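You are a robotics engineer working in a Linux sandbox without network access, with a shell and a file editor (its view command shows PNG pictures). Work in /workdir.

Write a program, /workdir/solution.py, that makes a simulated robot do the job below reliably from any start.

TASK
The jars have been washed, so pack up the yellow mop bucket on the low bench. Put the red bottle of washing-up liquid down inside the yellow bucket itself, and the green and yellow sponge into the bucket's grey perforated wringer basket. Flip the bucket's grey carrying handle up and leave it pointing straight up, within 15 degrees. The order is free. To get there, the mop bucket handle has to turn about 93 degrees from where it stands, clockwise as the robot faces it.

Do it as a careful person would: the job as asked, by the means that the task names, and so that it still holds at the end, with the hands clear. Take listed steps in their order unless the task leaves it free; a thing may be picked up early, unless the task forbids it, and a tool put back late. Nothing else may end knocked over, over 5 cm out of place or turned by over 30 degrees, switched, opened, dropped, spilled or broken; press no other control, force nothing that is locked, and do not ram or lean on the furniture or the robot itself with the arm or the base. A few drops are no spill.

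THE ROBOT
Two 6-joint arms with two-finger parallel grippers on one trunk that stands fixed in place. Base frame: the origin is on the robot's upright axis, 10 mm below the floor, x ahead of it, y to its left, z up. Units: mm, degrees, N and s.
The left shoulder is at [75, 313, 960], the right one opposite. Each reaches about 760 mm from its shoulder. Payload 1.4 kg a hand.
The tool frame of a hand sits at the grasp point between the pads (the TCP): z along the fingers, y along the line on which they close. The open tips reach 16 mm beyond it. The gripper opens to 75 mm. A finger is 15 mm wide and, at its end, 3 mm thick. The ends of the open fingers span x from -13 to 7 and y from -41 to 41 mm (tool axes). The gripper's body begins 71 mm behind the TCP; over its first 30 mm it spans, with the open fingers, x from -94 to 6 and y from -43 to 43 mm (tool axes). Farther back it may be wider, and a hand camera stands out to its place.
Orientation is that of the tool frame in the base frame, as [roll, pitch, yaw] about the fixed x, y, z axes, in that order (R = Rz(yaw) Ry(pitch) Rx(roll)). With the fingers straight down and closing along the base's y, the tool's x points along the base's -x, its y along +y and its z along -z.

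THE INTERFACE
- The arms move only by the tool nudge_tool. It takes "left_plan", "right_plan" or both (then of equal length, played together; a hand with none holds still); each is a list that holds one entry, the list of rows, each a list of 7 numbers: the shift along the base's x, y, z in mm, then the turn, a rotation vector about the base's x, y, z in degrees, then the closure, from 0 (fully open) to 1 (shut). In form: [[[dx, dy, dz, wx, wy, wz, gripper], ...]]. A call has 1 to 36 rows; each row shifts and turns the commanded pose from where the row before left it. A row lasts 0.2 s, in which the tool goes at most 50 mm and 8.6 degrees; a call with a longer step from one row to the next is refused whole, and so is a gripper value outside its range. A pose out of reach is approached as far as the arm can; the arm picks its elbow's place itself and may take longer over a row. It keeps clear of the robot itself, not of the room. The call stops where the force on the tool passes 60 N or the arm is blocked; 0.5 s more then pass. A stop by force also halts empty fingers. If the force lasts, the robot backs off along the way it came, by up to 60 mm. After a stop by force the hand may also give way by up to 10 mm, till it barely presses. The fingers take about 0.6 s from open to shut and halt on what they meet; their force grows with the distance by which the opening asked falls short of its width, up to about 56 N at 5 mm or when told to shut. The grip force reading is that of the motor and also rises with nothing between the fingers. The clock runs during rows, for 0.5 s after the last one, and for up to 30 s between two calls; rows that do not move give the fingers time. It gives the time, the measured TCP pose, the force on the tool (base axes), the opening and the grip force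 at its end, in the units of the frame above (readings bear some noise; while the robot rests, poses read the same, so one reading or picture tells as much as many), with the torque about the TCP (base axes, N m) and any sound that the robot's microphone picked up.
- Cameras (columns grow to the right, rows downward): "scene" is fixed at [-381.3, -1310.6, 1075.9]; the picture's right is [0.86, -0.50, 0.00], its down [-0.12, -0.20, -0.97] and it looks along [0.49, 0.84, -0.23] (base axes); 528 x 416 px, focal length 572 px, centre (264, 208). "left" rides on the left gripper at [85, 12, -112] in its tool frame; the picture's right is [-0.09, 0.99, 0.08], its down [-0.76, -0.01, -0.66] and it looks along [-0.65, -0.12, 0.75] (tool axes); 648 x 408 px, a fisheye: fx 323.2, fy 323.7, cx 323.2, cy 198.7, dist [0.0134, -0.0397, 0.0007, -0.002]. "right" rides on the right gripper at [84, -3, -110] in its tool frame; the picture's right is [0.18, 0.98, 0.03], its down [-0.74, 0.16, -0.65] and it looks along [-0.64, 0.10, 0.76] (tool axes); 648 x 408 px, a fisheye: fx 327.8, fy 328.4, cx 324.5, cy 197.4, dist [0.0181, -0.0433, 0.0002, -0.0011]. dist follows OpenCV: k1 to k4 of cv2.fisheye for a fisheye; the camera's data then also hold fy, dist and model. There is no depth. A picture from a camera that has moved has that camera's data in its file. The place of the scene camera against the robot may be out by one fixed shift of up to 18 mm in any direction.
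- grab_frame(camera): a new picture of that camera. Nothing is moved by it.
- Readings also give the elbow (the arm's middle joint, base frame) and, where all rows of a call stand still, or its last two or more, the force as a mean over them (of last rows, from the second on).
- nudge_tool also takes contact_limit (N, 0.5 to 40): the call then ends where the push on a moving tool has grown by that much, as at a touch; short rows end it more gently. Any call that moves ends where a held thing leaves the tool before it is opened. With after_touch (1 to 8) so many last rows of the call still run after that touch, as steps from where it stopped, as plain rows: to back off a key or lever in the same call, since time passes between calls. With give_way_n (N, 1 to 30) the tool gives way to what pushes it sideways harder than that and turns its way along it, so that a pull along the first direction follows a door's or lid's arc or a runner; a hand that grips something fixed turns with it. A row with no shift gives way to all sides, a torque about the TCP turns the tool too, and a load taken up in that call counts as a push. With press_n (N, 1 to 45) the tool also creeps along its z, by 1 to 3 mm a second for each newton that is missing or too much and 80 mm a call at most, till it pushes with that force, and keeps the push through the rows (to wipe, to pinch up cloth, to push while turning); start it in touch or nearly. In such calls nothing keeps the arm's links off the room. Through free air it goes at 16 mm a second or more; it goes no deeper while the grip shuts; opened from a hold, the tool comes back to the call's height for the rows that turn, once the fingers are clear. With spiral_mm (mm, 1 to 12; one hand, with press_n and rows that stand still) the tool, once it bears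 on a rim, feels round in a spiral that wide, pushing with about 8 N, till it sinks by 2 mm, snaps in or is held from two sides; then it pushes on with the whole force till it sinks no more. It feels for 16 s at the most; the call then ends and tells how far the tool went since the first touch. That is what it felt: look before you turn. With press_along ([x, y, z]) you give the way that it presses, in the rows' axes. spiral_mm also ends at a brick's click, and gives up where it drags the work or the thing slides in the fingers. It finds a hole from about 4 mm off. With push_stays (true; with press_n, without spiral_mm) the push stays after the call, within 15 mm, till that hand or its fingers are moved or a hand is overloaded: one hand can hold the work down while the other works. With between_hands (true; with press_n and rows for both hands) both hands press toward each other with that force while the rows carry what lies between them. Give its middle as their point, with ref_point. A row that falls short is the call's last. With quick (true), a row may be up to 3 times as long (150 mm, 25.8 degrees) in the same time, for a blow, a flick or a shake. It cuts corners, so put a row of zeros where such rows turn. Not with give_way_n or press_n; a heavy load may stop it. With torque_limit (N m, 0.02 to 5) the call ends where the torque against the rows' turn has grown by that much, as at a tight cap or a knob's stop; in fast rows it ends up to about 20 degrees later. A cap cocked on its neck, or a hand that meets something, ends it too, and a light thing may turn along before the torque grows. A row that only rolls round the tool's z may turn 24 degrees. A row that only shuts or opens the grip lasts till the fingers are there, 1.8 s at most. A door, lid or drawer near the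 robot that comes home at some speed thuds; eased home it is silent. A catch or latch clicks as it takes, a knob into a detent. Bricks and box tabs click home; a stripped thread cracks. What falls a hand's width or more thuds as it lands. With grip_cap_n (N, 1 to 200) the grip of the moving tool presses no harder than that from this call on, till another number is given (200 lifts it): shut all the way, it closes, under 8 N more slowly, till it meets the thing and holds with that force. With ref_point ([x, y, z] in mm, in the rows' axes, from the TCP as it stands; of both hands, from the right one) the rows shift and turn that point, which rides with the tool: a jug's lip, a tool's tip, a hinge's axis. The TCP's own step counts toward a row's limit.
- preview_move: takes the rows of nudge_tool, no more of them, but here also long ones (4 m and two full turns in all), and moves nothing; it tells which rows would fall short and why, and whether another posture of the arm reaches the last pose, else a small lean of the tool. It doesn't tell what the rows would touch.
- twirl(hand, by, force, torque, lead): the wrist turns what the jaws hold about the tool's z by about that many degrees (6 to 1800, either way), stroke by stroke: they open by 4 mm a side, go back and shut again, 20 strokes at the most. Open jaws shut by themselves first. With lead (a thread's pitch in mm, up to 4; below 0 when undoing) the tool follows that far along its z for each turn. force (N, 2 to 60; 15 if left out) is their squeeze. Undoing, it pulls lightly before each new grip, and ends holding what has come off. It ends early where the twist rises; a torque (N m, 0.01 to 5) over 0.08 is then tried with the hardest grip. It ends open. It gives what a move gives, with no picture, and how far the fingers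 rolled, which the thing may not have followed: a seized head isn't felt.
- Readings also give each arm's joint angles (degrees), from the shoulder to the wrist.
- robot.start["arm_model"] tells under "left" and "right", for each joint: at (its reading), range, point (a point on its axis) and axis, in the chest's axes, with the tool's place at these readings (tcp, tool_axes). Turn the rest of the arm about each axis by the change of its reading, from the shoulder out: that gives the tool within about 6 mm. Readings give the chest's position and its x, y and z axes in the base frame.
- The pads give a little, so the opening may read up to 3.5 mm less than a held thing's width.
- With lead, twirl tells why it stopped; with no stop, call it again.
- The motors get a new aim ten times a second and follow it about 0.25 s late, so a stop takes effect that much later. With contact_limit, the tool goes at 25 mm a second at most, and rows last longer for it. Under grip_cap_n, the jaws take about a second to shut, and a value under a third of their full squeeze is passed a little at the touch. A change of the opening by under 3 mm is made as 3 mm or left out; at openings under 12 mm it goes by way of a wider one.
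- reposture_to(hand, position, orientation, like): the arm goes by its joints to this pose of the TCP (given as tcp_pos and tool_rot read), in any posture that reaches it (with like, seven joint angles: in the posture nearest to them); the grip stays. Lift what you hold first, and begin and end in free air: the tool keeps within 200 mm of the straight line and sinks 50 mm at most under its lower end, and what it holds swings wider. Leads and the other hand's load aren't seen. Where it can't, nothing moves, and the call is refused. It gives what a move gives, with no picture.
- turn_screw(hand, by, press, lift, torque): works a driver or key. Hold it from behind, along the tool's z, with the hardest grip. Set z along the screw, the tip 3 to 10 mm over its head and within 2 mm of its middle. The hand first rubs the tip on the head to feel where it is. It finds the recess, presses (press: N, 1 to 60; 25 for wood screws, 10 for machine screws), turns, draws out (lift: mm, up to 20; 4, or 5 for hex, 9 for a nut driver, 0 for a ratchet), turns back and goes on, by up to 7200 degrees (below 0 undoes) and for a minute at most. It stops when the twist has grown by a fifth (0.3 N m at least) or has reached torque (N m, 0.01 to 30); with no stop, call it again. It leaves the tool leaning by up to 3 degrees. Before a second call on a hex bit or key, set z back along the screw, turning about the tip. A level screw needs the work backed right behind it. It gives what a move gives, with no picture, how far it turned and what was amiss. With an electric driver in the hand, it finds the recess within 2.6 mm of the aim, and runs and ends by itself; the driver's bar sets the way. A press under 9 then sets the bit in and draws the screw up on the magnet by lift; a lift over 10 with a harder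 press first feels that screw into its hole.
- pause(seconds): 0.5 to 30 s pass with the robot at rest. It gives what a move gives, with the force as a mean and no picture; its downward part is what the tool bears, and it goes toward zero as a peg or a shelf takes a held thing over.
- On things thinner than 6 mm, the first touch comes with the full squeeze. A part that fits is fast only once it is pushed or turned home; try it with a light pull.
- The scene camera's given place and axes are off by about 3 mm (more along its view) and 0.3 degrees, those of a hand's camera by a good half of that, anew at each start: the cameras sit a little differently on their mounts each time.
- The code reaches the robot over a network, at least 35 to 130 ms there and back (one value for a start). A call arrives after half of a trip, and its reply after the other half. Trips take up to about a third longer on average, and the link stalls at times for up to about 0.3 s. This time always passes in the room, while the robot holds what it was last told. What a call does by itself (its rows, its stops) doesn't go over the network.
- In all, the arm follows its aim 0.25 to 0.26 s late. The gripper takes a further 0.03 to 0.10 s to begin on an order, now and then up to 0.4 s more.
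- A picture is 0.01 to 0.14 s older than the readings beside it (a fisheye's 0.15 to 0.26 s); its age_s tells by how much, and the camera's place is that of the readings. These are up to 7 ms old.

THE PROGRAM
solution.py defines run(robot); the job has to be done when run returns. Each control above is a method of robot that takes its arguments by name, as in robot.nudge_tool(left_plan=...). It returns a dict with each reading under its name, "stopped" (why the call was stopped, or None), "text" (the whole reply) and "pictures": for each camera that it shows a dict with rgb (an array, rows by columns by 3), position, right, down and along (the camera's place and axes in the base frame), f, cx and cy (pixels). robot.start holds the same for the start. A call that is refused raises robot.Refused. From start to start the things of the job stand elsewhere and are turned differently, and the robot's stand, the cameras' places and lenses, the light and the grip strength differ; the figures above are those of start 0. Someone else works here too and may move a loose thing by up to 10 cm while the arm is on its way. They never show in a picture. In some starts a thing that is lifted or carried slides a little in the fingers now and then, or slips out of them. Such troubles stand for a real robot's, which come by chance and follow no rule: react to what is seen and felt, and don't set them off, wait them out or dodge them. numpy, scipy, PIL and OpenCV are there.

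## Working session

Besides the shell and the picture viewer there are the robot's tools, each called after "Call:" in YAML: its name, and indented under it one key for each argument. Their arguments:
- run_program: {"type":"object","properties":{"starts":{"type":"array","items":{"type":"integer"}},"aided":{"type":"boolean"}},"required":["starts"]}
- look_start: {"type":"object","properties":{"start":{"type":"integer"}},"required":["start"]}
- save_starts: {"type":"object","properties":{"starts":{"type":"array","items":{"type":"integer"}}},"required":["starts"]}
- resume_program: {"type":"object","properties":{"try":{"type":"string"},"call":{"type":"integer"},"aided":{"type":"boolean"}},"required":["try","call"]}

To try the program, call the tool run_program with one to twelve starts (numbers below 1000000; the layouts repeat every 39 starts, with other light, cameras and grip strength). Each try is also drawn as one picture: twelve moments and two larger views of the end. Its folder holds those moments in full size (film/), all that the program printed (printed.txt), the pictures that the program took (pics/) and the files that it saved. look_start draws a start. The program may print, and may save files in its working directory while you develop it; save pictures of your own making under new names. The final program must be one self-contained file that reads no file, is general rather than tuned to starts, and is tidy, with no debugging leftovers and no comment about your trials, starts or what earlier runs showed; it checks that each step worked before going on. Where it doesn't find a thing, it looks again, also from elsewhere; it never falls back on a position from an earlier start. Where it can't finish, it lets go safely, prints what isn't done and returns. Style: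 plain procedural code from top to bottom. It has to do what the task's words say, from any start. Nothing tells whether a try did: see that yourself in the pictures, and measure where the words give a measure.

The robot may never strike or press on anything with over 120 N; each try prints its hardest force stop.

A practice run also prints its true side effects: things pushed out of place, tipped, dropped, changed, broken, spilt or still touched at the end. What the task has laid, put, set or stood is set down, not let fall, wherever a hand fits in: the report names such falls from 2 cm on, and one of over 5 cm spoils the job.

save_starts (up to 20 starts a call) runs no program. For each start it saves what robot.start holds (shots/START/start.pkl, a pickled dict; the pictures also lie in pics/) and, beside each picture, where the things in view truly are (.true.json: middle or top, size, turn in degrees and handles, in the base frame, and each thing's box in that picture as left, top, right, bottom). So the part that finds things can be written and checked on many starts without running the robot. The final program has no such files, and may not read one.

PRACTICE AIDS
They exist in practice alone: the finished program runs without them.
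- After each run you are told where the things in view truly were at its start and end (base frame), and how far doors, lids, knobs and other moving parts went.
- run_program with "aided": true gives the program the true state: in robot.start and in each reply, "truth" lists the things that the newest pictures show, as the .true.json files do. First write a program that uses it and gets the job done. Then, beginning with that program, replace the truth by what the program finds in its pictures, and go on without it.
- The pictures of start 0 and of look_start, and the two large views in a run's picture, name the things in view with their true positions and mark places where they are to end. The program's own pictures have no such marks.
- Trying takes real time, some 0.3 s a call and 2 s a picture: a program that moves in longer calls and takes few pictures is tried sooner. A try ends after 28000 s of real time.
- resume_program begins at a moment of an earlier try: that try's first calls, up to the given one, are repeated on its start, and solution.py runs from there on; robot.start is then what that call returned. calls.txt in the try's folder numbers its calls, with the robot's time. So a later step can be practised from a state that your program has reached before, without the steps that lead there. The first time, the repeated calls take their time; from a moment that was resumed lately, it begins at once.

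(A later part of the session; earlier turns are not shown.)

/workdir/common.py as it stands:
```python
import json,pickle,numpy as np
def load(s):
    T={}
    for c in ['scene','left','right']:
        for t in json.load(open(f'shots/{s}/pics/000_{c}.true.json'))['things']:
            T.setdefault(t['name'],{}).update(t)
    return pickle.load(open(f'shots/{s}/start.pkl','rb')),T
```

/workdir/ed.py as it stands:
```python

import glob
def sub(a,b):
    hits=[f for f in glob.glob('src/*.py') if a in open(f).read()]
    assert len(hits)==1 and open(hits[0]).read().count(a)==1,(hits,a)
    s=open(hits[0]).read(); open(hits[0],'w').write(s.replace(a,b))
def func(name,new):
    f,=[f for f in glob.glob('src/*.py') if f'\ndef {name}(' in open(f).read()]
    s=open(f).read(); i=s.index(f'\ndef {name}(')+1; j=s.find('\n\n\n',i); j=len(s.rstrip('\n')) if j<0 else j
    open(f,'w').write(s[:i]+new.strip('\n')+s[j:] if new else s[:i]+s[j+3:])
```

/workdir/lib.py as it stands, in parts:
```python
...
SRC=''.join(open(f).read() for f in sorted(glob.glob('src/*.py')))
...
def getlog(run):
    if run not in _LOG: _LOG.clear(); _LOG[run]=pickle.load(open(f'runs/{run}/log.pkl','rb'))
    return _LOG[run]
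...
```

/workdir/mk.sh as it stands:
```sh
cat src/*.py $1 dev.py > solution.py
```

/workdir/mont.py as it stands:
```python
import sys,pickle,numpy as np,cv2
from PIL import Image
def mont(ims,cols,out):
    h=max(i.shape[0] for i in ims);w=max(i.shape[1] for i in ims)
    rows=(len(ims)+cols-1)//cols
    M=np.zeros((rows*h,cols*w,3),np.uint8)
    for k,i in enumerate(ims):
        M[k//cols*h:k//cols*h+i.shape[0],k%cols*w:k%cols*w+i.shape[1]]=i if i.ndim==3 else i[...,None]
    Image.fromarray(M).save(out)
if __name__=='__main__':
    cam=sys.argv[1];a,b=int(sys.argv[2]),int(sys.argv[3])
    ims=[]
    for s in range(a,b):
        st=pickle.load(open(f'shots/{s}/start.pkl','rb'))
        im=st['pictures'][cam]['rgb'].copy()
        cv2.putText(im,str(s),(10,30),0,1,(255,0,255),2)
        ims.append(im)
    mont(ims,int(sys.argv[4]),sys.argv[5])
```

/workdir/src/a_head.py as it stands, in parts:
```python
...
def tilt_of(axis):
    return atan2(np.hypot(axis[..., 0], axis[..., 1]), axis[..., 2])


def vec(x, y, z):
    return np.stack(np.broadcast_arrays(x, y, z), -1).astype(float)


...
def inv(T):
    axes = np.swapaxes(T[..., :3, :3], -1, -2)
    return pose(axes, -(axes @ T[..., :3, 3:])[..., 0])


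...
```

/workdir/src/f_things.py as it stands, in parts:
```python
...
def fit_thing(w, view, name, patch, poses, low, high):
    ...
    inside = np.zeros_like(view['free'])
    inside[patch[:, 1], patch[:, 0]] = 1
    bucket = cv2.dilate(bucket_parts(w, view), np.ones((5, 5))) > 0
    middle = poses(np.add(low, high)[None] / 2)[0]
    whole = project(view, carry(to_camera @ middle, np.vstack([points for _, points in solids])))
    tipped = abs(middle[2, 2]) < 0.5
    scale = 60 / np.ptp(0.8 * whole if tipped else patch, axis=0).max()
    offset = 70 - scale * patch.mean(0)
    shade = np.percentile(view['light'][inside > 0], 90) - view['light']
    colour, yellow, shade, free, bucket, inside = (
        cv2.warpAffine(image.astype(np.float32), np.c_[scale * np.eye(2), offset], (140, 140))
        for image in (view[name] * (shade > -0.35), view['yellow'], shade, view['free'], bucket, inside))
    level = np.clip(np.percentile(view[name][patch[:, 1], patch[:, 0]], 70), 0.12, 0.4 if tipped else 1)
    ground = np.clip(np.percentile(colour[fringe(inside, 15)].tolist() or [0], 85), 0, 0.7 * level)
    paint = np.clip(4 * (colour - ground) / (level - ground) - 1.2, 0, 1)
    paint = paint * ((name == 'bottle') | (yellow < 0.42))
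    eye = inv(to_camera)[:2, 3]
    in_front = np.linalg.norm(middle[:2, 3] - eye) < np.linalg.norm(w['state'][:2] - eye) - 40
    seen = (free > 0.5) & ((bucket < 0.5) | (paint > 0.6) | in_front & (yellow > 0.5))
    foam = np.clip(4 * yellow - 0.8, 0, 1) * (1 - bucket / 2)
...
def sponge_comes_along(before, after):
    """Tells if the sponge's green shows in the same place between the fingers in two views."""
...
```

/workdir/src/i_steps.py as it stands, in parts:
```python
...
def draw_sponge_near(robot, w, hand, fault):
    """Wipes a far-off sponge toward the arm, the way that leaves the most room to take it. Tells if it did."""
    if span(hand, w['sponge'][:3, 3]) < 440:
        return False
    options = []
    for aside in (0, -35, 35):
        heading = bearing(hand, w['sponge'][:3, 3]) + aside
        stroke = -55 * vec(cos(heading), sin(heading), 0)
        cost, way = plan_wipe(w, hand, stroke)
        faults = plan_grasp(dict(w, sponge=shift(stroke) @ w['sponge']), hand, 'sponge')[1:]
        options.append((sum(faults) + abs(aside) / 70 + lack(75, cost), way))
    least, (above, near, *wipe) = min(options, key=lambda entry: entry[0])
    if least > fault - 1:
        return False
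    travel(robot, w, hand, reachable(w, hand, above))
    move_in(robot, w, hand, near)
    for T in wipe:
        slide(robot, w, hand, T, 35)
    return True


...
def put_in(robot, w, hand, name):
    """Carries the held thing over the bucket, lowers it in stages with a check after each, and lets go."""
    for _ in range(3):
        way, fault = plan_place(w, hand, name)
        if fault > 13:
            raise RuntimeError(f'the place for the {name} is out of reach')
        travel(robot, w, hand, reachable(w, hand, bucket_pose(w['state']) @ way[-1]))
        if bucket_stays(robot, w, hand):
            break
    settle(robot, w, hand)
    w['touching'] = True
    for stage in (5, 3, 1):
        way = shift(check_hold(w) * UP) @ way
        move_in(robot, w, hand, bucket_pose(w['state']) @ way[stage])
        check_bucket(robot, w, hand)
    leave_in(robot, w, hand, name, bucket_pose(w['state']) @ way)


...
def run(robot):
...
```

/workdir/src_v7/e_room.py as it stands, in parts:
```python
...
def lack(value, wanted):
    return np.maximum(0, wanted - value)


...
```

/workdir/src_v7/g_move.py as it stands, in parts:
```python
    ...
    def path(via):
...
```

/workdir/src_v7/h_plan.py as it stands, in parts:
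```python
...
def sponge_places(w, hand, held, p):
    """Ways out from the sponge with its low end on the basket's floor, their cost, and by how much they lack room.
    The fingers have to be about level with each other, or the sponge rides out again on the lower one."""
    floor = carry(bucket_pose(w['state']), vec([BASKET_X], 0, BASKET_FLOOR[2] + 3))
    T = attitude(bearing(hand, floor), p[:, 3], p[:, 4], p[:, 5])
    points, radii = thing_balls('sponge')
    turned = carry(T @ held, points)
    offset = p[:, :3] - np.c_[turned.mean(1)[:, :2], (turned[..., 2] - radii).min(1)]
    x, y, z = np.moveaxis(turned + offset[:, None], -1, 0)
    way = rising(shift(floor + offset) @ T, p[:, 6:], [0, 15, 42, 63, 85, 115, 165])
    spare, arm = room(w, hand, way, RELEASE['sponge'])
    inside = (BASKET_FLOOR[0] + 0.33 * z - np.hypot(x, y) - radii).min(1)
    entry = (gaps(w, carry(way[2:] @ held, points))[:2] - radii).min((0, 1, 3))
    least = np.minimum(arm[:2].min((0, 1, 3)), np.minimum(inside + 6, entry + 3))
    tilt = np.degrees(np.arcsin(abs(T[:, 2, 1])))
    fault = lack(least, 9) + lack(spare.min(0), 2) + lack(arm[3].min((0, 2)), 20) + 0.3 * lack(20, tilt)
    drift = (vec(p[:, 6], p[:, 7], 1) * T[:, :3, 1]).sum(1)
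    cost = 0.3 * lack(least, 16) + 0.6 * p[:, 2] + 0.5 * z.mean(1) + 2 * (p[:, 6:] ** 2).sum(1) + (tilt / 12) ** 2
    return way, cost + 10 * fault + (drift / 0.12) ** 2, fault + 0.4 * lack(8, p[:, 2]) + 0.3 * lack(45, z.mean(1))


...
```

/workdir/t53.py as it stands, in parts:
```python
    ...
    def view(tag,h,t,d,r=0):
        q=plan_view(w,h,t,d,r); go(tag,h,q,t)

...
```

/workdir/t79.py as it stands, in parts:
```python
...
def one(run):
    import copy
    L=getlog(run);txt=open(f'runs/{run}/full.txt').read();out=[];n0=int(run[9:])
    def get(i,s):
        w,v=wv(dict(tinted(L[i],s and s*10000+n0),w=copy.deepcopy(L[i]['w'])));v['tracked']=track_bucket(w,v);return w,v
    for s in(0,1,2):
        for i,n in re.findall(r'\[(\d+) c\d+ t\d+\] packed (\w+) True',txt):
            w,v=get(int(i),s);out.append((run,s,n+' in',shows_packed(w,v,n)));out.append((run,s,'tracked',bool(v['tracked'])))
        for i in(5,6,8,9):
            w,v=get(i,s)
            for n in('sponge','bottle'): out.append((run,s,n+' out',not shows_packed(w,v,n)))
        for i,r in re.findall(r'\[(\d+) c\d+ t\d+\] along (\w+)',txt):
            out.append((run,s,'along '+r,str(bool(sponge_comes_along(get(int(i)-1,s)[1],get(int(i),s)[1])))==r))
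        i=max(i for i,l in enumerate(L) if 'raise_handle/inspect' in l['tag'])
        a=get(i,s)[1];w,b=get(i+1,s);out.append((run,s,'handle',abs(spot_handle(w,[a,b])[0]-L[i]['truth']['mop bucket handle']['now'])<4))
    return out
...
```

```bash
cd /workdir && cat src/g_move.py; grep -l "^SEARCH" runs/04[38]*/full.txt runs/050*/full.txt | cut -c6-18 | tr '\n' ' '
```

```text
# ---------------------------------------------------------------- moving an arm
# A step that goes wrong raises RuntimeError; attempt() then frees the hand, looks again and has another go.

def grab(robot, w, camera):
    return make_view(w, camera, robot.grab_frame(camera=camera)['pictures'][camera])


def look(robot, w, camera):
    """A new picture. It also updates the filter, and finds the bucket again if that has been moved. Unless a hand
    may have done that, the bucket now belongs where it is."""
    view, before = grab(robot, w, camera), w['state'][:3].copy()
    view['tracked'] = track_bucket(w, view)
    if view['tracked'] is False:
        others = [grab(robot, w, name) for name in (SIDE if camera == 'scene' else ['scene'])]
        if not any(track_bucket(w, other) for other in others):
            search_bucket(w, [view, *others])
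    if not w['touching']:
        w['home'] = w['home'] + w['state'][:3] - before
    return view


def within_limits(q):
    return np.clip(q + FLEX * np.clip(JOINT_MIN[2] - q[..., 2:3], 0, JOINT_MIN[2] - ELBOW_BEND), JOINT_MIN, JOINT_MAX)


def sag(w, hand, q):
    """The degrees by which the joints give for each newton that the held thing weighs."""
    heights = (arm_shape(hand, q[..., None, :] + 0.1 * np.eye(7, 6))[0] @ w['held'])[..., 2, 3] / 1000
    return np.degrees((heights[..., 6:] - heights[..., :6]) / np.radians(0.1) / STIFFNESS)


def reset_arm(robot, w, hand):
    """Orders an arm to where it is, with its elbow bent the right way, so that its commanded pose is known.
    `goal` is what the joints are meant to read; `lead` and `trim` are added to it against friction."""
    q = np.clip(joints_now(w, hand), JOINT_MIN + 3, JOINT_MAX - 0.5)
    aim, like = arm_shape(hand, q)[0], list(w['read'][hand + '_joint angles'])
    like[1], like[3], like[4] = q[1:4].tolist()
    angles = Rotation.from_matrix(aim[:3, :3]).as_euler('xyz', degrees=True).tolist()
    w[hand].update(aim=read_pose(w, hand), goal=q, lead=np.zeros(6), trim=np.zeros(6), weight=0)
    with suppress(robot.Refused):
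        w['read'].update(robot.reposture_to(hand=hand, position=aim[:3, 3].tolist(), orientation=angles, like=like))
        w[hand]['aim'] = aim


def send(robot, w, hand, aims):
    """Plays commanded poses as rows."""
    arm, read = w[hand], w['read']
    aims = np.array([arm['aim'], *aims])
    rows = np.c_[np.diff(aims[:, :3, 3], axis=0), turn_between(aims[:-1], aims[1:]), [arm['grip']] * (len(aims) - 1)]
    for i in range(0, len(rows), 36):
        read.update(robot.nudge_tool(**{hand + '_plan': [rows[i:i + 36].tolist()]}))
        arm['aim'] = aims[min(i + 36, len(rows))]
        if read['stopped'] or 'out of reach' in read['text']:
            why = read['stopped'] or 'a pose is out of reach'
            reset_arm(robot, w, hand)
            raise RuntimeError(why)


def follow(robot, w, hand, goals, speed, weight=None):
    """Takes the joints through these readings, easing in and out, with orders that allow for friction and load."""
    arm = w[hand]
    if w['read'][hand + '_joint angles'][3] < ELBOW_BEND + 2:
        reset_arm(robot, w, hand)
    orders = [arm_joints(hand, arm['aim'])]
    fine = np.vstack([np.linspace(a, b, 13)[1:] for a, b in zip([arm['goal'], *goals], goals)])
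    for q, load in zip(fine, np.linspace(arm['weight'], arm['weight'] if weight is None else weight, len(fine))):
        step = q - arm['goal']
        arm.update(lead=np.clip(arm['lead'] + 2 * step, -FRICTION, FRICTION), goal=q, weight=load,
                   trim=arm['trim'] * np.exp(-abs(step).max() / 4))
        orders.append(q + arm['lead'] + arm['trim'] - (load * sag(w, hand, q) if load else 0))
    orders = within_limits(np.array(orders))
    poses = arm_shape(hand, orders)[0]
    steps = np.max([np.linalg.norm(np.diff(poses[:, :3, 3], axis=0), axis=1), 5 * abs(np.diff(orders, axis=0)).max(1),
                    5 * np.linalg.norm(turn_between(poses[:-1], poses[1:]), axis=1)], axis=0)
    way = np.r_[0, np.cumsum(steps + 1e-6)]
    eased = way[-1] * (1 - cos(np.linspace(0, 180, int(8 * way[-1] / speed) + 3)[1:])) / 2
    send(robot, w, hand, arm_shape(hand, np.column_stack([np.interp(eased, way, joint) for joint in orders.T]))[0])


def reachable(w, hand, T):
    """The joint readings for a pose, or as near to it as the arm reaches."""
    return within_limits(joints_for(w, hand, T)[0])


def slide(robot, w, hand, T, speed=90, weight=None):
    """Moves the tool straight to a pose."""
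    start, s = true_pose(w['state'], hand, w[hand]['goal']), np.linspace(0, 1, 9)[1:, None]
    line = pose((turn(s * turn_between(start, T)) @ start)[:, :3, :3], start[:3, 3] + s * (T - start)[:3, 3])
    follow(robot, w, hand, reachable(w, hand, line), speed, weight)


def lag(w, hand):
    """How far the tool is from where it was sent."""
    return (read_pose(w, hand) - arm_shape(hand, w[hand]['goal'])[0])[:3, 3]


def settle(robot, w, hand):
    """Trims the orders till the tool is where it was sent, and tells if it got there. A heavy thing in the hand
    is first weighed, by how the joints give."""
    arm = w[hand]
    for go in range(3 + bool(arm['weight'])):
        miss, weight = joints_now(w, hand) - arm['goal'], arm['weight']
        if not 2.5 < np.linalg.norm(lag(w, hand)) < 45:
            break
        if weight and go == 0:
            give = sag(w, hand, arm['goal']) / FRICTION
            weight = np.clip(weight + miss / FRICTION @ give / (give @ give), 1, 15)
        else:
            stretched = arm['goal'][2] < JOINT_MIN[2] + 8
            arm['trim'] = np.clip(arm['trim'] - miss + stretched * miss[2] * FLEX, -2.5, 2.5)
        follow(robot, w, hand, [arm['goal']], 60, weight)
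    return np.linalg.norm(lag(w, hand)) < 12


def relax(robot, w, hand, weight=None):
    """Orders the arm to where it is, so that it no longer presses on anything."""
    w[hand]['trim'] = np.zeros(6)
    follow(robot, w, hand, [joints_now(w, hand)], 60, weight)


def move_in(robot, w, hand, T):
    """Slides to a pose with little room round it, and makes sure that the hand gets there."""
    slide(robot, w, hand, T)
    if not settle(robot, w, hand):
        relax(robot, w, hand)
        raise RuntimeError('the hand is caught on something')


def set_grip(robot, w, hand, width):
    """Orders an opening. A soft thing that gives way can be reported as lost, so the readings have to tell."""
    if w[hand]['grip'] != 1 - width / OPEN:
        w[hand]['grip'] = 1 - width / OPEN
        with suppress(RuntimeError):
            send(robot, w, hand, [w[hand]['aim']])


def holds(w, hand):
    return w['read'][hand + '_width'] > 8 and w['read'][hand + '_grasp_force'] > 0.8


def check_hold(w):
    """Makes sure that the thing is still held, and gives how far it has newly slid down in the fingers: a narrow
    opening tells that they are left with the bottle's nozzle."""
    hand, name = w['holding']
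    if not holds(w, hand):
        w['holding'] = None
        raise RuntimeError(f'the {name} has slipped out')
    by_nozzle = name == 'bottle' and w['read'][hand + '_width'] < 22
    slid = by_nozzle * (NOZZLE - inv(w['held'])[2, 3])
    w['held'] = w['held'] @ shift(-slid * UP)
    return slid


def travel(robot, w, hand, goal):
    """Takes the joints to a goal through free air, by a detour if something is in the way. The bottle goes slowly
    and upright, or it would swivel and work its way out of the fingers."""
    start, width = w[hand]['goal'], w['read'][hand + '_width']
    carried = w['holding'][1] if w['holding'] and w['holding'][0] == hand else None

    def least_gap(T):
        least = room(w, hand, T, width, skip=carried)[1].min(-1)
        if carried:
            points, radii = thing_balls(carried)
            least = np.minimum(least, (gaps(w, carry(T @ w['held'], points), skip=carried) - radii).min(-1))
        return least

    def path(via):
        corners = start, via[:, :6], via[:, 6:], goal
        q = np.concatenate([np.linspace(a, b, 9)[1:] for a, b in zip(corners, corners[1:])])
        if carried == 'bottle':
            T = true_pose(w['state'], hand, q[:-1])
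            axis = (T @ w['held'])[..., :3, 2]
            righted = turn(unit(np.cross(axis, UP)) * tilt_of(axis)[..., None]) @ T
            q[:-1] = reachable(w, hand, pose(righted[..., :3, :3], T[..., :3, 3]))
        return q

    def judge(via):
        q = path(via)
        T = true_pose(w['state'], hand, q)
        from_ends = np.linalg.norm((T[:, :, None] - ends)[..., :3, 3], axis=-1)
        least, wanted = least_gap(T), (end_gaps[:, None, None] - 3 + 0.25 * from_ends).min(-1)
        near, tight = (lack(least, np.minimum(wanted, margin)) for margin in (45, 18))
        near[0] += (carried == 'bottle') * lack(5, tilt_of((T @ w['held'])[..., :3, 2]))
        strides = np.diff(q, axis=0, prepend=np.broadcast_to(start, q[:1].shape)) * [1, 1, 0.8, 0.5, 0.4, 0.25]
        return (near + tight * (5 + tight)).sum((0, 1)) + np.sqrt((strides ** 2).sum((0, 2))), near.max(), tight.max()

    ends = true_pose(w['state'], hand, np.array([start, goal]))
    end_gaps, direct = least_gap(ends), np.linspace(start, goal, 4)[1:3]
    via = direct.reshape(1, 12)
    for leeway, rounds, want in (([25, 55, 45, 45, 25, 30], 60, 1), ([55, 60, 60, 60, 30, 60], 150, 2)):
        if judge(via)[want] > 2:
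            bounds = np.clip(direct + np.outer([-1, 1], leeway)[:, None], JOINT_MIN + 5, JOINT_MAX - 5)
            detour = optimise(lambda p: judge(p)[0], *bounds.reshape(2, 12), rounds, 48)[0][None]
            via = min(via, detour, key=lambda p: judge(p)[0])
    if judge(via)[2] > 10:
        raise RuntimeError('the arm has no free way')
    follow(robot, w, hand, path(via)[:, 0], {None: 200, 'sponge': 140, 'bottle': 85}[carried])
043_start2042 
```

```bash
cd /workdir && export OMP_NUM_THREADS=1 OPENBLAS_NUM_THREADS=1; python - <<'E'
s=open('t79.py').read()
s=s.replace("""            out.append((run,s,'along '+r,str(bool(sponge_comes_along(get(int(i)-1,s)[1],get(int(i),s)[1])))==r))""","""            ii=[k for k in range(int(i)+1) if L[k]['cam']!='scene'][-2:]
            out.append((run,s,'along '+r,str(bool(sponge_comes_along(get(ii[0],s)[1],get(ii[1],s)[1])))==r))""")
open('t79.py','w').write(s)
E
time python t79.py 2>&1 | tail -12 | cut -c1-220
```

```text
along False ['23/23', '23/23', '23/23'] []
along True ['0/4', '0/4', '0/4'] [('2047', 0), ('2047', 0), ('2047', 1), ('2047', 1), ('2047', 2), ('2047', 2), ('2049', 0), ('2049', 1)]
bottle in ['25/25', '25/25', '25/25'] []
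bottle out ['104/104', '103/104', '104/104'] [('2049', 1)]
handle ['26/26', '26/26', '26/26'] []
sponge in ['24/24', '24/24', '24/24'] []
sponge out ['104/104', '103/104', '104/104'] [('2041', 1)]
tracked ['49/49', '49/49', '49/49'] []
real	0m51.475s
user	1m30.595s
sys	0m2.326s
```

```bash
cd /workdir && export OMP_NUM_THREADS=1 OPENBLAS_NUM_THREADS=1; grep -h "along True" runs/043*/full.txt | cut -c1-70; cat t64.py; python t64.py '048_*' | cut -c1-150; sed -n 1,50p src/a_head.py
```

```text
[28 c67 t188] along True 32059 30471 0.9 z 176
[31 c78 t202] along True 28512 31762 0.85 z 176
[54 c139 t429] along True 30727 33334 0.81 z 174
[25 c59 t142] along True 32301 31239 0.77 z 177
from lib import *
import re
R=[]
for run in sorted(os.path.basename(p) for a in sys.argv[1:] for p in glob.glob('runs/'+a)):
    C=pickle.load(open(f'runs/{run}/calls.pkl','rb'));txt=open(f'runs/{run}/full.txt').read()
    m=re.search(r'\[\d+ c(\d+) t\d+\] grip set_down . lag [^\n]* w 7',txt)
    if not m: continue
    c=int(m.group(1));T={}
    for k in range(c-2):
        for t in C[k][2].get('truth') or []: T[t['name']]=t
    pl=re.findall(r'place ([\d.]+) \[([^\]]*)\]',txt[:m.start()])[-1];lg=re.findall(r'mv set_down . lag \[([^\]]*)\]',txt[:m.start()])[-1]
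    R.append((round(T['sponge']['centre'][2]-(T['mop bucket handle']['pivot'][2]-246+157+16)),run[:3]+'_'+run[9:],pl[0],[round(float(x)) for x in pl[1].split()[:6]],lg.split()[2]))
for r in sorted(R)[::-1][:12]: print(*r)
print([r[0] for r in sorted(R)])
34 048_2060 2.6 [-26, -9, 8, -3, 46, 13] 6.5
31 048_2063 0.1 [-14, -22, 0, 11, 44, -15] 7.1
31 048_2062 10.2 [-25, -13, 26, 8, 36, 1] 2.4
29 048_2054 6.8 [-25, -10, 16, -4, 44, 17] 6.4
24 048_2055 0.0 [-20, -9, 0, -5, 16, 3] 0.9
16 048_2053 2.1 [-6, -22, 13, 1, 21, -28] -0.5
10 048_2059 0.0 [-21, -4, 0, 1, 18, 14] 0.9
10 048_2058 0.0 [0, 12, 0, 4, 2, 117] 3.6
8 048_2061 0.0 [-2, -18, 1, -1, 22, -20] 1.2
8 048_2056 0.0 [-17, -9, 0, 0, 14, -2] 1.3
7 048_2052 0.0 [-13, -10, 0, 1, 10, -14] 0.5
7 048_2040 0.0 [-15, -13, 0, 0, 13, 2] 1.6
[7, 7, 8, 8, 10, 10, 16, 24, 29, 31, 31, 34]
"""Packs the mop bucket: bottle into the bucket, sponge into the wringer basket, handle upright.

Lengths are in mm and angles in degrees; a pose is a 4 x 4 matrix. The dict `w` holds all that is known about
the robot and the room. The bucket's frame lies on the bench under its middle, with x toward the basket.
"""
from contextlib import suppress

import cv2
import numpy as np
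from scipy.ndimage import map_coordinates
from scipy.spatial.transform import Rotation

UP = np.array([0.0, 0.0, 1.0])

# The arms. Joints: azimuth, shoulder, elbow, wrist pitch, wrist yaw, roll.
SIDE = {'left': 1.0, 'right': -1.0}
ARM_BASE = {hand: np.array([60.0, 300.0 * side, 960.0]) for hand, side in SIDE.items()}
SHOULDER, UPPER_ARM, FOREARM, WRIST, TOOL_Z, TOOL_X, ELBOW_BEND = 20.0, 264.0, 252.2, 74.0, 166.5, 44.0, 13.76
JOINT_MIN = np.array([-140.0, -80.0, 25.0, -88.0, 10.0, -118.0])
JOINT_MAX = np.array([140.0, 117.9, 170.0, 88.0, 170.0, 118.0])
STIFFNESS = np.array([80.0, 80.0, 80.0, 10.0, 10.0, 10.0])  # N m / rad
FRICTION = np.array([0.15, 0.85, 0.45, 0.4, 0.3, 0.25])  # how far a joint stays behind its order
FLEX = np.array([0, -0.49, 1, -0.51, 0, 0])  # bends a stretched arm's elbow and leaves its hand in place
PARK = {hand: np.array([35.0 * side, -10, 95, 70, 90, 0]) for hand, side in SIDE.items()}
OPEN = 75.0
MOST_DRAWN = 120.0  # how far the bucket may be drawn near for a while

# The bucket: half-axes and heights of its rings.
RIM, FOOT, WALL_TOP = (184.5, 135.8, 261.5), (153.7, 112.7, 4.0), (178.0, 131.4, 258.0)
BASKET_X, BASKET_RIM, BASKET_FLOOR = 64.5, (107.5, 107.5, 290.5), (64.0, 64.0, 157.0)
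HANDLE, HANDLE_BAR, HINGE_Z, HANDLE_DOWN = (194.5, 143.0, 0.0), (8.7, 4.3), 246.0, 93.0

# The bottle's rings from foot to nozzle, and the big jar's radius over its height.
BOTTLE = [(36, 22, 0), (38.5, 23.5, 20), (35, 23, 90), (38, 24.5, 112), (37.5, 24, 130), (26, 19, 153), (11, 11, 193),
          (15.4, 15.4, 193), (15.4, 15.4, 210), (8, 8, 225)]
JAR = [0, 80, 170, 240, 300, 345, 385, 420, 444], [115, 150, 175, 182, 172, 148, 152, 145, 122]
CAP, NOZZLE = 90.0, 116.0  # the heights over the bottle's middle at which the fingers hold its cap or its nozzle
LABEL = 0.25  # the share of red in the bottle's label
RELEASE = {'bottle': 44.0, 'sponge': 74.0}  # openings that let go

# The colour maps in which the loose things show, each with the least value and the least contrast.
SHADES = {'bottle': [('bottle', 0.3, 0.2), ('bottle', 0.45, 0.17)],
          'sponge': [('sponge', 0.1, 0.07), ('sponge', 0.22, 0.09), ('yellow', 0.4, 0.35)]}

# The ways in which they can rest: how far they are tipped, and the heights of their middle and their coloured part.
RESTS = {'bottle': [((0, 0, 0), 112, 150), ((90, 0, 0), 25, 25)],
         'sponge': [((0, 0, 0), 16, 30), ((90, 0, 0), 30, 30), ((180, 0, 0), 15, 20), ((0, 90, 0), 45, 45)]}


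# ---------------------------------------------------------------- poses and kinematics
```

```bash
cd /workdir && export OMP_NUM_THREADS=1 OPENBLAS_NUM_THREADS=1; cat > t80.py <<'E'
from lib import *
from multiprocessing import Pool
import re,lib
def variant(a,b):
    g={};assert a in SRC;exec(SRC.replace(a,b),g);return g
A='+ 0.5 * z.mean(1) +'
G=[variant(A,A)]+[variant(A,b) for b in sys.argv[1:]]
def one(run):
    txt=open(f'runs/{run}/full.txt').read();L=getlog(run);m=re.findall(r'\[(\d+) c\d+ t\d+\] refit sponge \[',txt)
    if not m: return None
    l=L[int(m[-2])];w=dict(l['w'],read=l['read']);out=[]
    for g in G:
        T,a,b=g['plan_grasp'](w,l['cam'],'sponge');u=dict(w,held=inv(T)@w['sponge']);way,f=g['plan_place'](u,l['cam'],'sponge')
        S=way[0]@u['held'];out.append(f"h {S[2,3]-172:3.0f} tilt {tilt_of(S[:3,2]):3.0f} f {a:.1f} {f:4.1f}")
    return run[9:]+' '+' | '.join(out)
runs=[os.path.basename(p) for a in('043_*','048_*') for p in sorted(glob.glob('runs/'+a))]
for r in Pool(2).map(one,runs,1):
    if r and int(r.split()[2])>12: print(r)
E
time python t80.py '+ 0.5 * z.mean(1) + 2 * lack(28, z.mean(1)) +'
```

```text
2040 h  13 tilt  15 f 0.0  0.0 | h  13 tilt  15 f 0.0  0.0
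2041 h  18 tilt   5 f 0.8  1.6 | h  17 tilt  18 f 0.6  0.0
2042 h  15 tilt  18 f 0.0  0.0 | h  13 tilt  13 f 0.0  0.0
2043 h  19 tilt  25 f 0.0  0.0 | h  17 tilt  21 f 0.0  0.0
2044 h  18 tilt   9 f 0.1  1.0 | h  17 tilt   5 f 0.2  1.3
2045 h  34 tilt  73 f 0.0  0.4 | h  34 tilt  73 f 0.0  0.4
2046 h  14 tilt  16 f 0.0  0.0 | h  13 tilt  15 f 0.0  0.0
2047 h  41 tilt  45 f 0.0  3.4 | h  31 tilt  52 f 0.0  2.4
2048 h  32 tilt  25 f 0.0  0.7 | h  17 tilt  22 f 0.0  0.0
2049 h  41 tilt  22 f 0.0  7.9 | h  27 tilt  22 f 0.0  0.0
2050 h  39 tilt  65 f 0.0  1.8 | h  38 tilt  69 f 0.1  1.5
2051 h  36 tilt  23 f 0.0  5.0 | h  35 tilt  21 f 0.0  4.7
2040 h  15 tilt  18 f 0.0  0.0 | h  13 tilt  15 f 0.0  0.0
2052 h  13 tilt  15 f 0.0  0.0 | h  13 tilt  14 f 0.0  0.0
2053 h  30 tilt  20 f 0.0  1.5 | h  24 tilt  18 f 0.0  0.9
2054 h  44 tilt  38 f 0.0  6.5 | h  44 tilt  38 f 0.0  6.9
2055 h  18 tilt  23 f 0.0  0.0 | h  13 tilt  12 f 0.0  0.0
2056 h  17 tilt  21 f 0.0  0.0 | h  16 tilt  20 f 0.0  0.0
2058 h  15 tilt  15 f 0.0  0.0 | h  14 tilt  15 f 0.0  0.0
2059 h  18 tilt  21 f 0.0  0.0 | h  16 tilt  20 f 0.0  0.0
2060 h  38 tilt  52 f 0.0  1.5 | h  38 tilt  52 f 0.0  1.4
2061 h  19 tilt  21 f 0.0  0.0 | h  19 tilt  21 f 0.0  0.0
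2062 h  41 tilt  21 f 4.6  9.2 | h   9 tilt  14 f 4.6  9.6
2063 h  33 tilt  58 f 0.0  0.0 | h  33 tilt  59 f 0.0  0.0
real	3m2.676s
user	5m26.299s
sys	0m6.172s
```

```bash
cd /workdir && export OMP_NUM_THREADS=1 OPENBLAS_NUM_THREADS=1; python - <<'E'
from ed import *
sub("""    drift = (vec(p[:, 6], p[:, 7], 1) * T[:, :3, 1]).sum(1)
    cost = 0.3 * lack(least, 16) + 0.6 * p[:, 2] + 0.5 * z.mean(1) + 2 * (p[:, 6:] ** 2).sum(1) + (tilt / 12) ** 2
    return way, cost + 10 * fault + (drift / 0.12) ** 2, fault + 0.4 * lack(8, p[:, 2]) + 0.3 * lack(45, z.mean(1))
""","""    drift, height = (vec(p[:, 6], p[:, 7], 1) * T[:, :3, 1]).sum(1), z.mean(1)
    comfort = 0.3 * lack(least, 16) + 2 * (p[:, 6:] ** 2).sum(1) + (tilt / 12) ** 2 + (drift / 0.12) ** 2
    fall = 0.6 * p[:, 2] + 0.5 * height + 2 * lack(28, height)
    return way, comfort + fall + 10 * fault, fault + 0.4 * lack(8, p[:, 2]) + 0.3 * lack(45, height)
""")
E
python t77.py 0 | cut -c1-200; sh mk.sh; python -c "import solution; print('ok')"; awk 'length>120' src/*.py; cp -r src src_v8
```

```text
('up', 'far') 8 / 8 sd [2.6 3.3 2.6] match [0.92 0.92 0.95] margin [0.07 0.1 ]
('up', 'near') 88 / 88 sd [4.9 2.6 2.7] match [0.65 0.81 0.93] margin [0.18 0.31]
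('up', 'refit') 88 / 88 sd [5.8 3.4 3.7] match [0.87 0.94 0.97] margin [0.87 0.94]
ok
```

```bash
cd /workdir && export OMP_NUM_THREADS=1 OPENBLAS_NUM_THREADS=1; python t42.py bottle | cut -c1-330 | grep -a "lying\|^\["; mv src src_new; cp -r src_v7 src; echo OLD; python t42.py bottle | cut -c1-330 | grep -a "lying\|^\["; rm -r src; mv src_new src; diff -r src src_v8 && echo restored
```

```text
lying 131 sd [20.22  9.47 42.05 49.44] max [68.49 41.02 94.78 89.99] match [0.72 0.8  0.88] none [('026_32', 20, -0.11), ('029_32', 28, -9.0), ('029_32', 37, -9.0), ('029_32', 58, -9.0), ('029_32', 67, -9.0), ('029_32', 88, -9.0), ('029_32', 97, -9.0), ('029_32', 118, -9.0), ('029_32', 127, -9.0)]
[('029_32', 18, 0.89), ('029_32', 20, 0.89), ('029_32', 22, 0.89), ('029_32', 24, 0.85), ('029_32', 26, 0.87), ('029_32', 30, 0.87), ('029_32', 32, 0.88), ('029_32', 36, 0.86), ('029_32', 39, 0.85), ('029_32', 41, 0.85), ('029_32', 44, 0.89), ('029_32', 48, 0.88), ('029_32', 50, 0.9), ('029_32', 54, 0.82)]
OLD
lying 131 sd [ 8.88  3.76 15.17 12.82] max [56.61 15.45 94.06 75.03] match [0.76 0.82 0.96] none [('026_32', 20, -0.07), ('029_32', 28, -9.0), ('029_32', 37, -9.0), ('029_32', 58, -9.0), ('029_32', 67, -9.0), ('029_32', 88, -9.0), ('029_32', 97, -9.0), ('029_32', 118, -9.0), ('029_32', 127, -9.0)]
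[('029_32', 20, 0.93), ('029_32', 50, 0.93), ('029_32', 80, 0.93), ('029_32', 110, 0.94)]
restored
```

Call:
run_program:
  starts: [3908,3910,3921,3929,3936,3937,3938,3949]
  aided: true

```text
start 3908: the program ran to its end; ended at 284 s after 140 calls; force stops 0; side effects: none; picture: runs/051_start3908/film.png
truly, at the start (base frame, mm): washing-up liquid middle [466.0, 292.0, 488.0], turned -34.0 degrees; mop bucket top [411.0, -10.0, 379.0], turned -7.0 degrees; sponge middle [534.0, -306.0, 391.0]; mop bucket top [565.0, -30.0, 532.0], turned -7.0 degrees; mop bucket handle middle [489.0, -114.0, 616.0], turned to 93.0 degrees (shut 93.0, open -93.0)
truly, at the end (base frame, mm): washing-up liquid middle [389.0, 5.0, 492.0], turned -108.0 degrees; mop bucket top [411.0, -9.0, 379.0], turned -7.0 degrees; sponge middle [560.0, -24.0, 548.0]; mop bucket top [564.0, -29.0, 532.0], turned -7.0 degrees; mop bucket handle middle [500.0, -19.0, 714.0], turned to -1.2 degrees (shut 93.0, open -93.0); jar lid middle [456.0, -607.0, 792.0], turned -90.0 degrees
truly, parts that move: mop bucket handle turns from 93 (shut) to -93 (open) degrees: 93 at the start, -1.2 to 93 on the way, -1.2 at the end
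Done: the bucket is packed and its handle is up.

start 3910: the program ran to its end; ended at 604 s after 210 calls; force stops 0; side effects: sponge was let fall 2 cm into its place; picture: runs/051_start3910/film.png
truly, at the start (base frame, mm): washing-up liquid middle [534.0, 383.0, 496.0], turned 71.0 degrees; mop bucket top [640.0, 171.0, 388.0], turned -169.0 degrees; sponge middle [612.0, -180.0, 400.0]; mop bucket top [487.0, 141.0, 541.0], turned -169.0 degrees; mop bucket handle middle [533.0, 245.0, 625.0], turned to 93.0 degrees (shut 93.0, open -93.0)
truly, at the end (base frame, mm): washing-up liquid middle [668.0, 179.0, 500.0], turned 90.0 degrees; sponge middle [503.0, 149.0, 557.0]; mop bucket top [500.0, 154.0, 541.0], turned -170.0 degrees; mop bucket handle middle [564.0, 165.0, 723.0], turned to 0.0 degrees (shut 93.0, open -93.0); jar lid middle [557.0, -482.0, 801.0], turned -105.0 degrees
truly, parts that move: mop bucket handle turns from 93 (shut) to -93 (open) degrees: 93 at the start, 0 to 93 on the way, 0 at the end
Done: the bucket is packed and its handle is up.

start 3921: the program ran to its end; ended at 710 s after 251 calls; force stops 0; side effects: none; picture: runs/051_start3921/film.png
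truly, at the start (base frame, mm): washing-up liquid middle [397.0, 406.0, 499.0], turned 65.0 degrees; mop bucket top [431.0, 176.0, 390.0], turned -16.0 degrees; sponge middle [558.0, -81.0, 403.0]; mop bucket top [580.0, 133.0, 543.0], turned -16.0 degrees; mop bucket handle middle [492.0, 62.0, 628.0], turned to 93.0 degrees (shut 93.0, open -93.0)
truly, at the end (base frame, mm): washing-up liquid middle [413.0, 192.0, 503.0], turned 89.0 degrees; sponge middle [594.0, 135.0, 571.0]; mop bucket top [578.0, 141.0, 543.0], turned -20.0 degrees; mop bucket handle middle [518.0, 165.0, 725.0], turned to -1.6 degrees (shut 93.0, open -93.0); jar lid middle [528.0, -507.0, 803.0], turned -107.0 degrees
truly, parts that move: mop bucket handle turns from 93 (shut) to -93 (open) degrees: 93 at the start, -1.6 to 93 on the way, -1.6 at the end
Done: the bucket is packed and its handle is up.

start 3929: the program ran to its end; ended at 543 s after 216 calls; force stops 0; side effects: none; picture: runs/051_start3929/film.png
truly, at the start (base frame, mm): washing-up liquid middle [501.0, 221.0, 498.0], turned 5.0 degrees; mop bucket top [633.0, 11.0, 390.0], turned -160.0 degrees; sponge middle [608.0, -228.0, 402.0]; mop bucket top [488.0, -42.0, 543.0], turned -160.0 degrees; mop bucket handle middle [517.0, 67.0, 627.0], turned to 93.0 degrees (shut 93.0, open -93.0)
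truly, at the end (base frame, mm): washing-up liquid middle [631.0, 26.0, 502.0], turned -44.0 degrees; sponge middle [481.0, -43.0, 559.0]; mop bucket top [484.0, -38.0, 543.0], turned -161.0 degrees; mop bucket handle middle [544.0, -15.0, 724.0], turned to 0.8 degrees (shut 93.0, open -93.0); jar lid middle [594.0, -549.0, 803.0], turned -26.0 degrees
truly, parts that move: mop bucket handle turns from 93 (shut) to -93 (open) degrees: 93 at the start, 0.8 to 93 on the way, 0.8 at the end
Done: the bucket is packed and its handle is up.

start 3936: the program ran to its end; ended at 287 s after 137 calls; force stops 0; side effects: none; picture: runs/051_start3936/film.png
truly, at the start (base frame, mm): washing-up liquid middle [398.0, 289.0, 488.0], turned -96.0 degrees; mop bucket top [606.0, 91.0, 379.0], turned -158.0 degrees; sponge middle [502.0, -172.0, 392.0]; mop bucket top [462.0, 33.0, 532.0], turned -158.0 degrees; mop bucket handle middle [487.0, 144.0, 617.0], turned to 93.0 degrees (shut 93.0, open -93.0)
truly, at the end (base frame, mm): washing-up liquid middle [610.0, 132.0, 492.0], turned -29.0 degrees; mop bucket top [606.0, 90.0, 379.0], turned -158.0 degrees; sponge middle [460.0, 28.0, 549.0]; mop bucket top [462.0, 33.0, 532.0], turned -158.0 degrees; mop bucket handle middle [523.0, 54.0, 714.0], turned to -1.8 degrees (shut 93.0, open -93.0); jar lid middle [590.0, -459.0, 792.0], turned -117.0 degrees
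truly, parts that move: mop bucket handle turns from 93 (shut) to -93 (open) degrees: 93 at the start, -1.8 to 93 on the way, -1.8 at the end
Done: the bucket is packed and its handle is up.

start 3937: the program ran to its end; ended at 316 s after 142 calls; force stops 0; side effects: sponge was let fall 3 cm into its place; picture: runs/051_start3937/film.png
truly, at the start (base frame, mm): washing-up liquid middle [437.0, 335.0, 486.0], turned -76.0 degrees; sponge middle [463.0, -241.0, 389.0]; mop bucket top [620.0, 10.0, 530.0], turned -80.0 degrees; mop bucket handle middle [518.0, 58.0, 614.0], turned to 93.0 degrees (shut 93.0, open -93.0)
truly, at the end (base frame, mm): washing-up liquid middle [586.0, 162.0, 490.0], turned -142.0 degrees; sponge middle [626.0, 9.0, 546.0]; mop bucket top [621.0, 10.0, 530.0], turned -80.0 degrees; mop bucket handle middle [608.0, 73.0, 712.0], turned to 1.6 degrees (shut 93.0, open -93.0); jar lid middle [470.0, -555.0, 790.0], turned -111.0 degrees
truly, parts that move: mop bucket handle turns from 93 (shut) to -93 (open) degrees: 93 at the start, 1.6 to 93 on the way, 1.6 at the end
Done: the bucket is packed and its handle is up.

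start 3938: the program ran to its end; ended at 410 s after 199 calls; force stops 0; side effects: none; picture: runs/051_start3938/film.png
truly, at the start (base frame, mm): washing-up liquid middle [592.0, 350.0, 486.0], turned 26.0 degrees; mop bucket top [481.0, 11.0, 377.0], turned 12.0 degrees; sponge middle [443.0, -197.0, 389.0]; mop bucket top [633.0, 43.0, 530.0], turned 12.0 degrees; mop bucket handle middle [589.0, -61.0, 614.0], turned to 93.0 degrees (shut 93.0, open -93.0)
truly, at the end (base frame, mm): washing-up liquid middle [467.0, 10.0, 490.0], turned 41.0 degrees; sponge middle [620.0, 57.0, 546.0]; mop bucket handle middle [562.0, 32.0, 712.0], turned to 1.3 degrees (shut 93.0, open -93.0); jar lid middle [458.0, -531.0, 790.0], turned -68.0 degrees
truly, parts that move: mop bucket handle turns from 93 (shut) to -93 (open) degrees: 93 at the start, 1.3 to 93 on the way, 1.3 at the end
Done: the bucket is packed and its handle is up.

start 3949: the program ran to its end; ended at 762 s after 282 calls; force stops 0; side effects: none; picture: runs/051_start3949/film.png
truly, at the start (base frame, mm): washing-up liquid middle [534.0, 383.0, 496.0], turned 71.0 degrees; mop bucket top [640.0, 171.0, 388.0], turned -169.0 degrees; sponge middle [612.0, -180.0, 400.0]; mop bucket top [487.0, 141.0, 541.0], turned -169.0 degrees; mop bucket handle middle [533.0, 245.0, 625.0], turned to 93.0 degrees (shut 93.0, open -93.0)
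truly, at the end (base frame, mm): washing-up liquid middle [680.0, 192.0, 500.0], turned 111.0 degrees; mop bucket top [648.0, 174.0, 388.0], turned -172.0 degrees; sponge middle [504.0, 153.0, 557.0]; mop bucket top [494.0, 154.0, 541.0], turned -172.0 degrees; mop bucket handle middle [558.0, 164.0, 723.0], turned to 0.9 degrees (shut 93.0, open -93.0); jar lid middle [557.0, -482.0, 801.0], turned -105.0 degrees
truly, parts that move: mop bucket handle turns from 93 (shut) to -93 (open) degrees: 93 at the start, 0.9 to 93 on the way, 0.9 at the end
Done: the bucket is packed and its handle is up.
```

```bash
cd /workdir && export OMP_NUM_THREADS=1 OPENBLAS_NUM_THREADS=1; python - <<'E'
from ed import *
sub("for image in (view[name] * (shade > -0.35), view['yellow']","for image in (view[name] * ~window, view['yellow']")
sub("""    shade = np.percentile(view['light'][inside > 0], 90) - view['light']
""","""    shade = np.percentile(view['light'][inside > 0], 90) - view['light']
    window = (shade < -0.35) & (name == 'sponge')  # daylight can look as green as the sponge
""")
E
python t42.py bottle | cut -c1-330 | grep -a "lying\|^\["; sed -n '/^def fit_thing/,/^def spot_thing/p' src/f_things.py
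```

```text
lying 131 sd [ 8.9   3.8  15.17 12.82] max [56.09 16.   94.06 74.79] match [0.76 0.82 0.95] none [('026_32', 20, -0.08), ('029_32', 28, -9.0), ('029_32', 37, -9.0), ('029_32', 58, -9.0), ('029_32', 67, -9.0), ('029_32', 88, -9.0), ('029_32', 97, -9.0), ('029_32', 118, -9.0), ('029_32', 127, -9.0)]
[('029_32', 20, 0.93), ('029_32', 50, 0.93), ('029_32', 80, 0.93), ('029_32', 110, 0.94)]
def fit_thing(w, view, name, patch, poses, low, high):
    """The pose, out of `poses(p)`, whose outline matches a patch best, and how well (1 is perfect)."""
    to_camera, solids = inv(camera_pose(w['state'], view)), thing_solids(name)
    inside = np.zeros_like(view['free'])
    inside[patch[:, 1], patch[:, 0]] = 1
    bucket = cv2.dilate(bucket_parts(w, view), np.ones((5, 5))) > 0
    middle = poses(np.add(low, high)[None] / 2)[0]
    whole = project(view, carry(to_camera @ middle, np.vstack([points for _, points in solids])))
    tipped = abs(middle[2, 2]) < 0.5
    scale = 60 / np.ptp(0.8 * whole if tipped else patch, axis=0).max()
    offset = 70 - scale * patch.mean(0)
    shade = np.percentile(view['light'][inside > 0], 90) - view['light']
    window = (shade < -0.35) & (name == 'sponge')  # daylight can look as green as the sponge
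    colour, yellow, shade, free, bucket, inside = (
        cv2.warpAffine(image.astype(np.float32), np.c_[scale * np.eye(2), offset], (140, 140))
        for image in (view[name] * ~window, view['yellow'], shade, view['free'], bucket, inside))
    level = np.clip(np.percentile(view[name][patch[:, 1], patch[:, 0]], 70), 0.12, 0.4 if tipped else 1)
    ground = np.clip(np.percentile(colour[fringe(inside, 15)].tolist() or [0], 85), 0, 0.7 * level)
    paint = np.clip(4 * (colour - ground) / (level - ground) - 1.2, 0, 1)
    paint = paint * ((name == 'bottle') | (yellow < 0.42))
    eye = inv(to_camera)[:2, 3]
    in_front = np.linalg.norm(middle[:2, 3] - eye) < np.linalg.norm(w['state'][:2] - eye) - 40
    seen = (free > 0.5) & ((bucket < 0.5) | (paint > 0.6) | in_front & (yellow > 0.5))
    foam = np.clip(4 * yellow - 0.8, 0, 1) * (1 - bucket / 2)
    lit, shares = foam * np.clip(2 - 5 * shade, 0, 1), np.array([0, *(share for share, _ in solids)])
    misfit = misfits(name, shares, paint, foam, lit, tipped) * seen

    def drawings(p):
        """For each pose, the number of the solid that shows in each pixel."""
        parts = [carry(to_camera @ poses(p), points) for _, points in solids]
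        corners = [np.round(16 * (scale * project(view, part) + offset)).astype(np.int32) for part in parts]
        for i, order in enumerate(np.argsort([-np.linalg.norm(part.mean(1), axis=1) for part in parts], axis=0).T):
            drawn = np.zeros(seen.shape, np.uint8)
            for k in order.tolist():
                cv2.fillConvexPoly(drawn, cv2.convexHull(corners[k][i]), k + 1, 8, 4)
            yield drawn

    def misses(drawn):
        return np.take_along_axis(misfit, drawn[None], 0)[0]

    p, _ = optimise(lambda p: np.array([misses(drawn).sum() for drawn in drawings(p)]), low, high, 30, 12 * len(low))
    drawn = next(drawings(p[None]))
    coloured = shares[drawn]
    unsure = (coloured == LABEL) | (drawn == 4) & tipped  # a lying bottle's neck can mirror the window
    zone = seen & ((coloured + inside > 0) | tipped & (lit > 0.6)) & ~unsure
    match = 1 - misses(drawn)[zone].sum() / (misfit[0][zone].sum() + 1)
    in_view, spill = coloured[seen].sum() / (coloured.sum() + 1), np.mean(paint[fringe(drawn, 11)].tolist() or [0])
    return poses(p[None])[0], match - lack(in_view, 0.6) - lack(0.25, spill)


def spot_thing(w, view, name):
```

```bash
cd /workdir && rm -r src_v8 && cp -r src src_v8 && cat src/*.py > solution.py && python -c "import solution; print('ok')" && awk 'length>120' solution.py
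```

```text
ok
```

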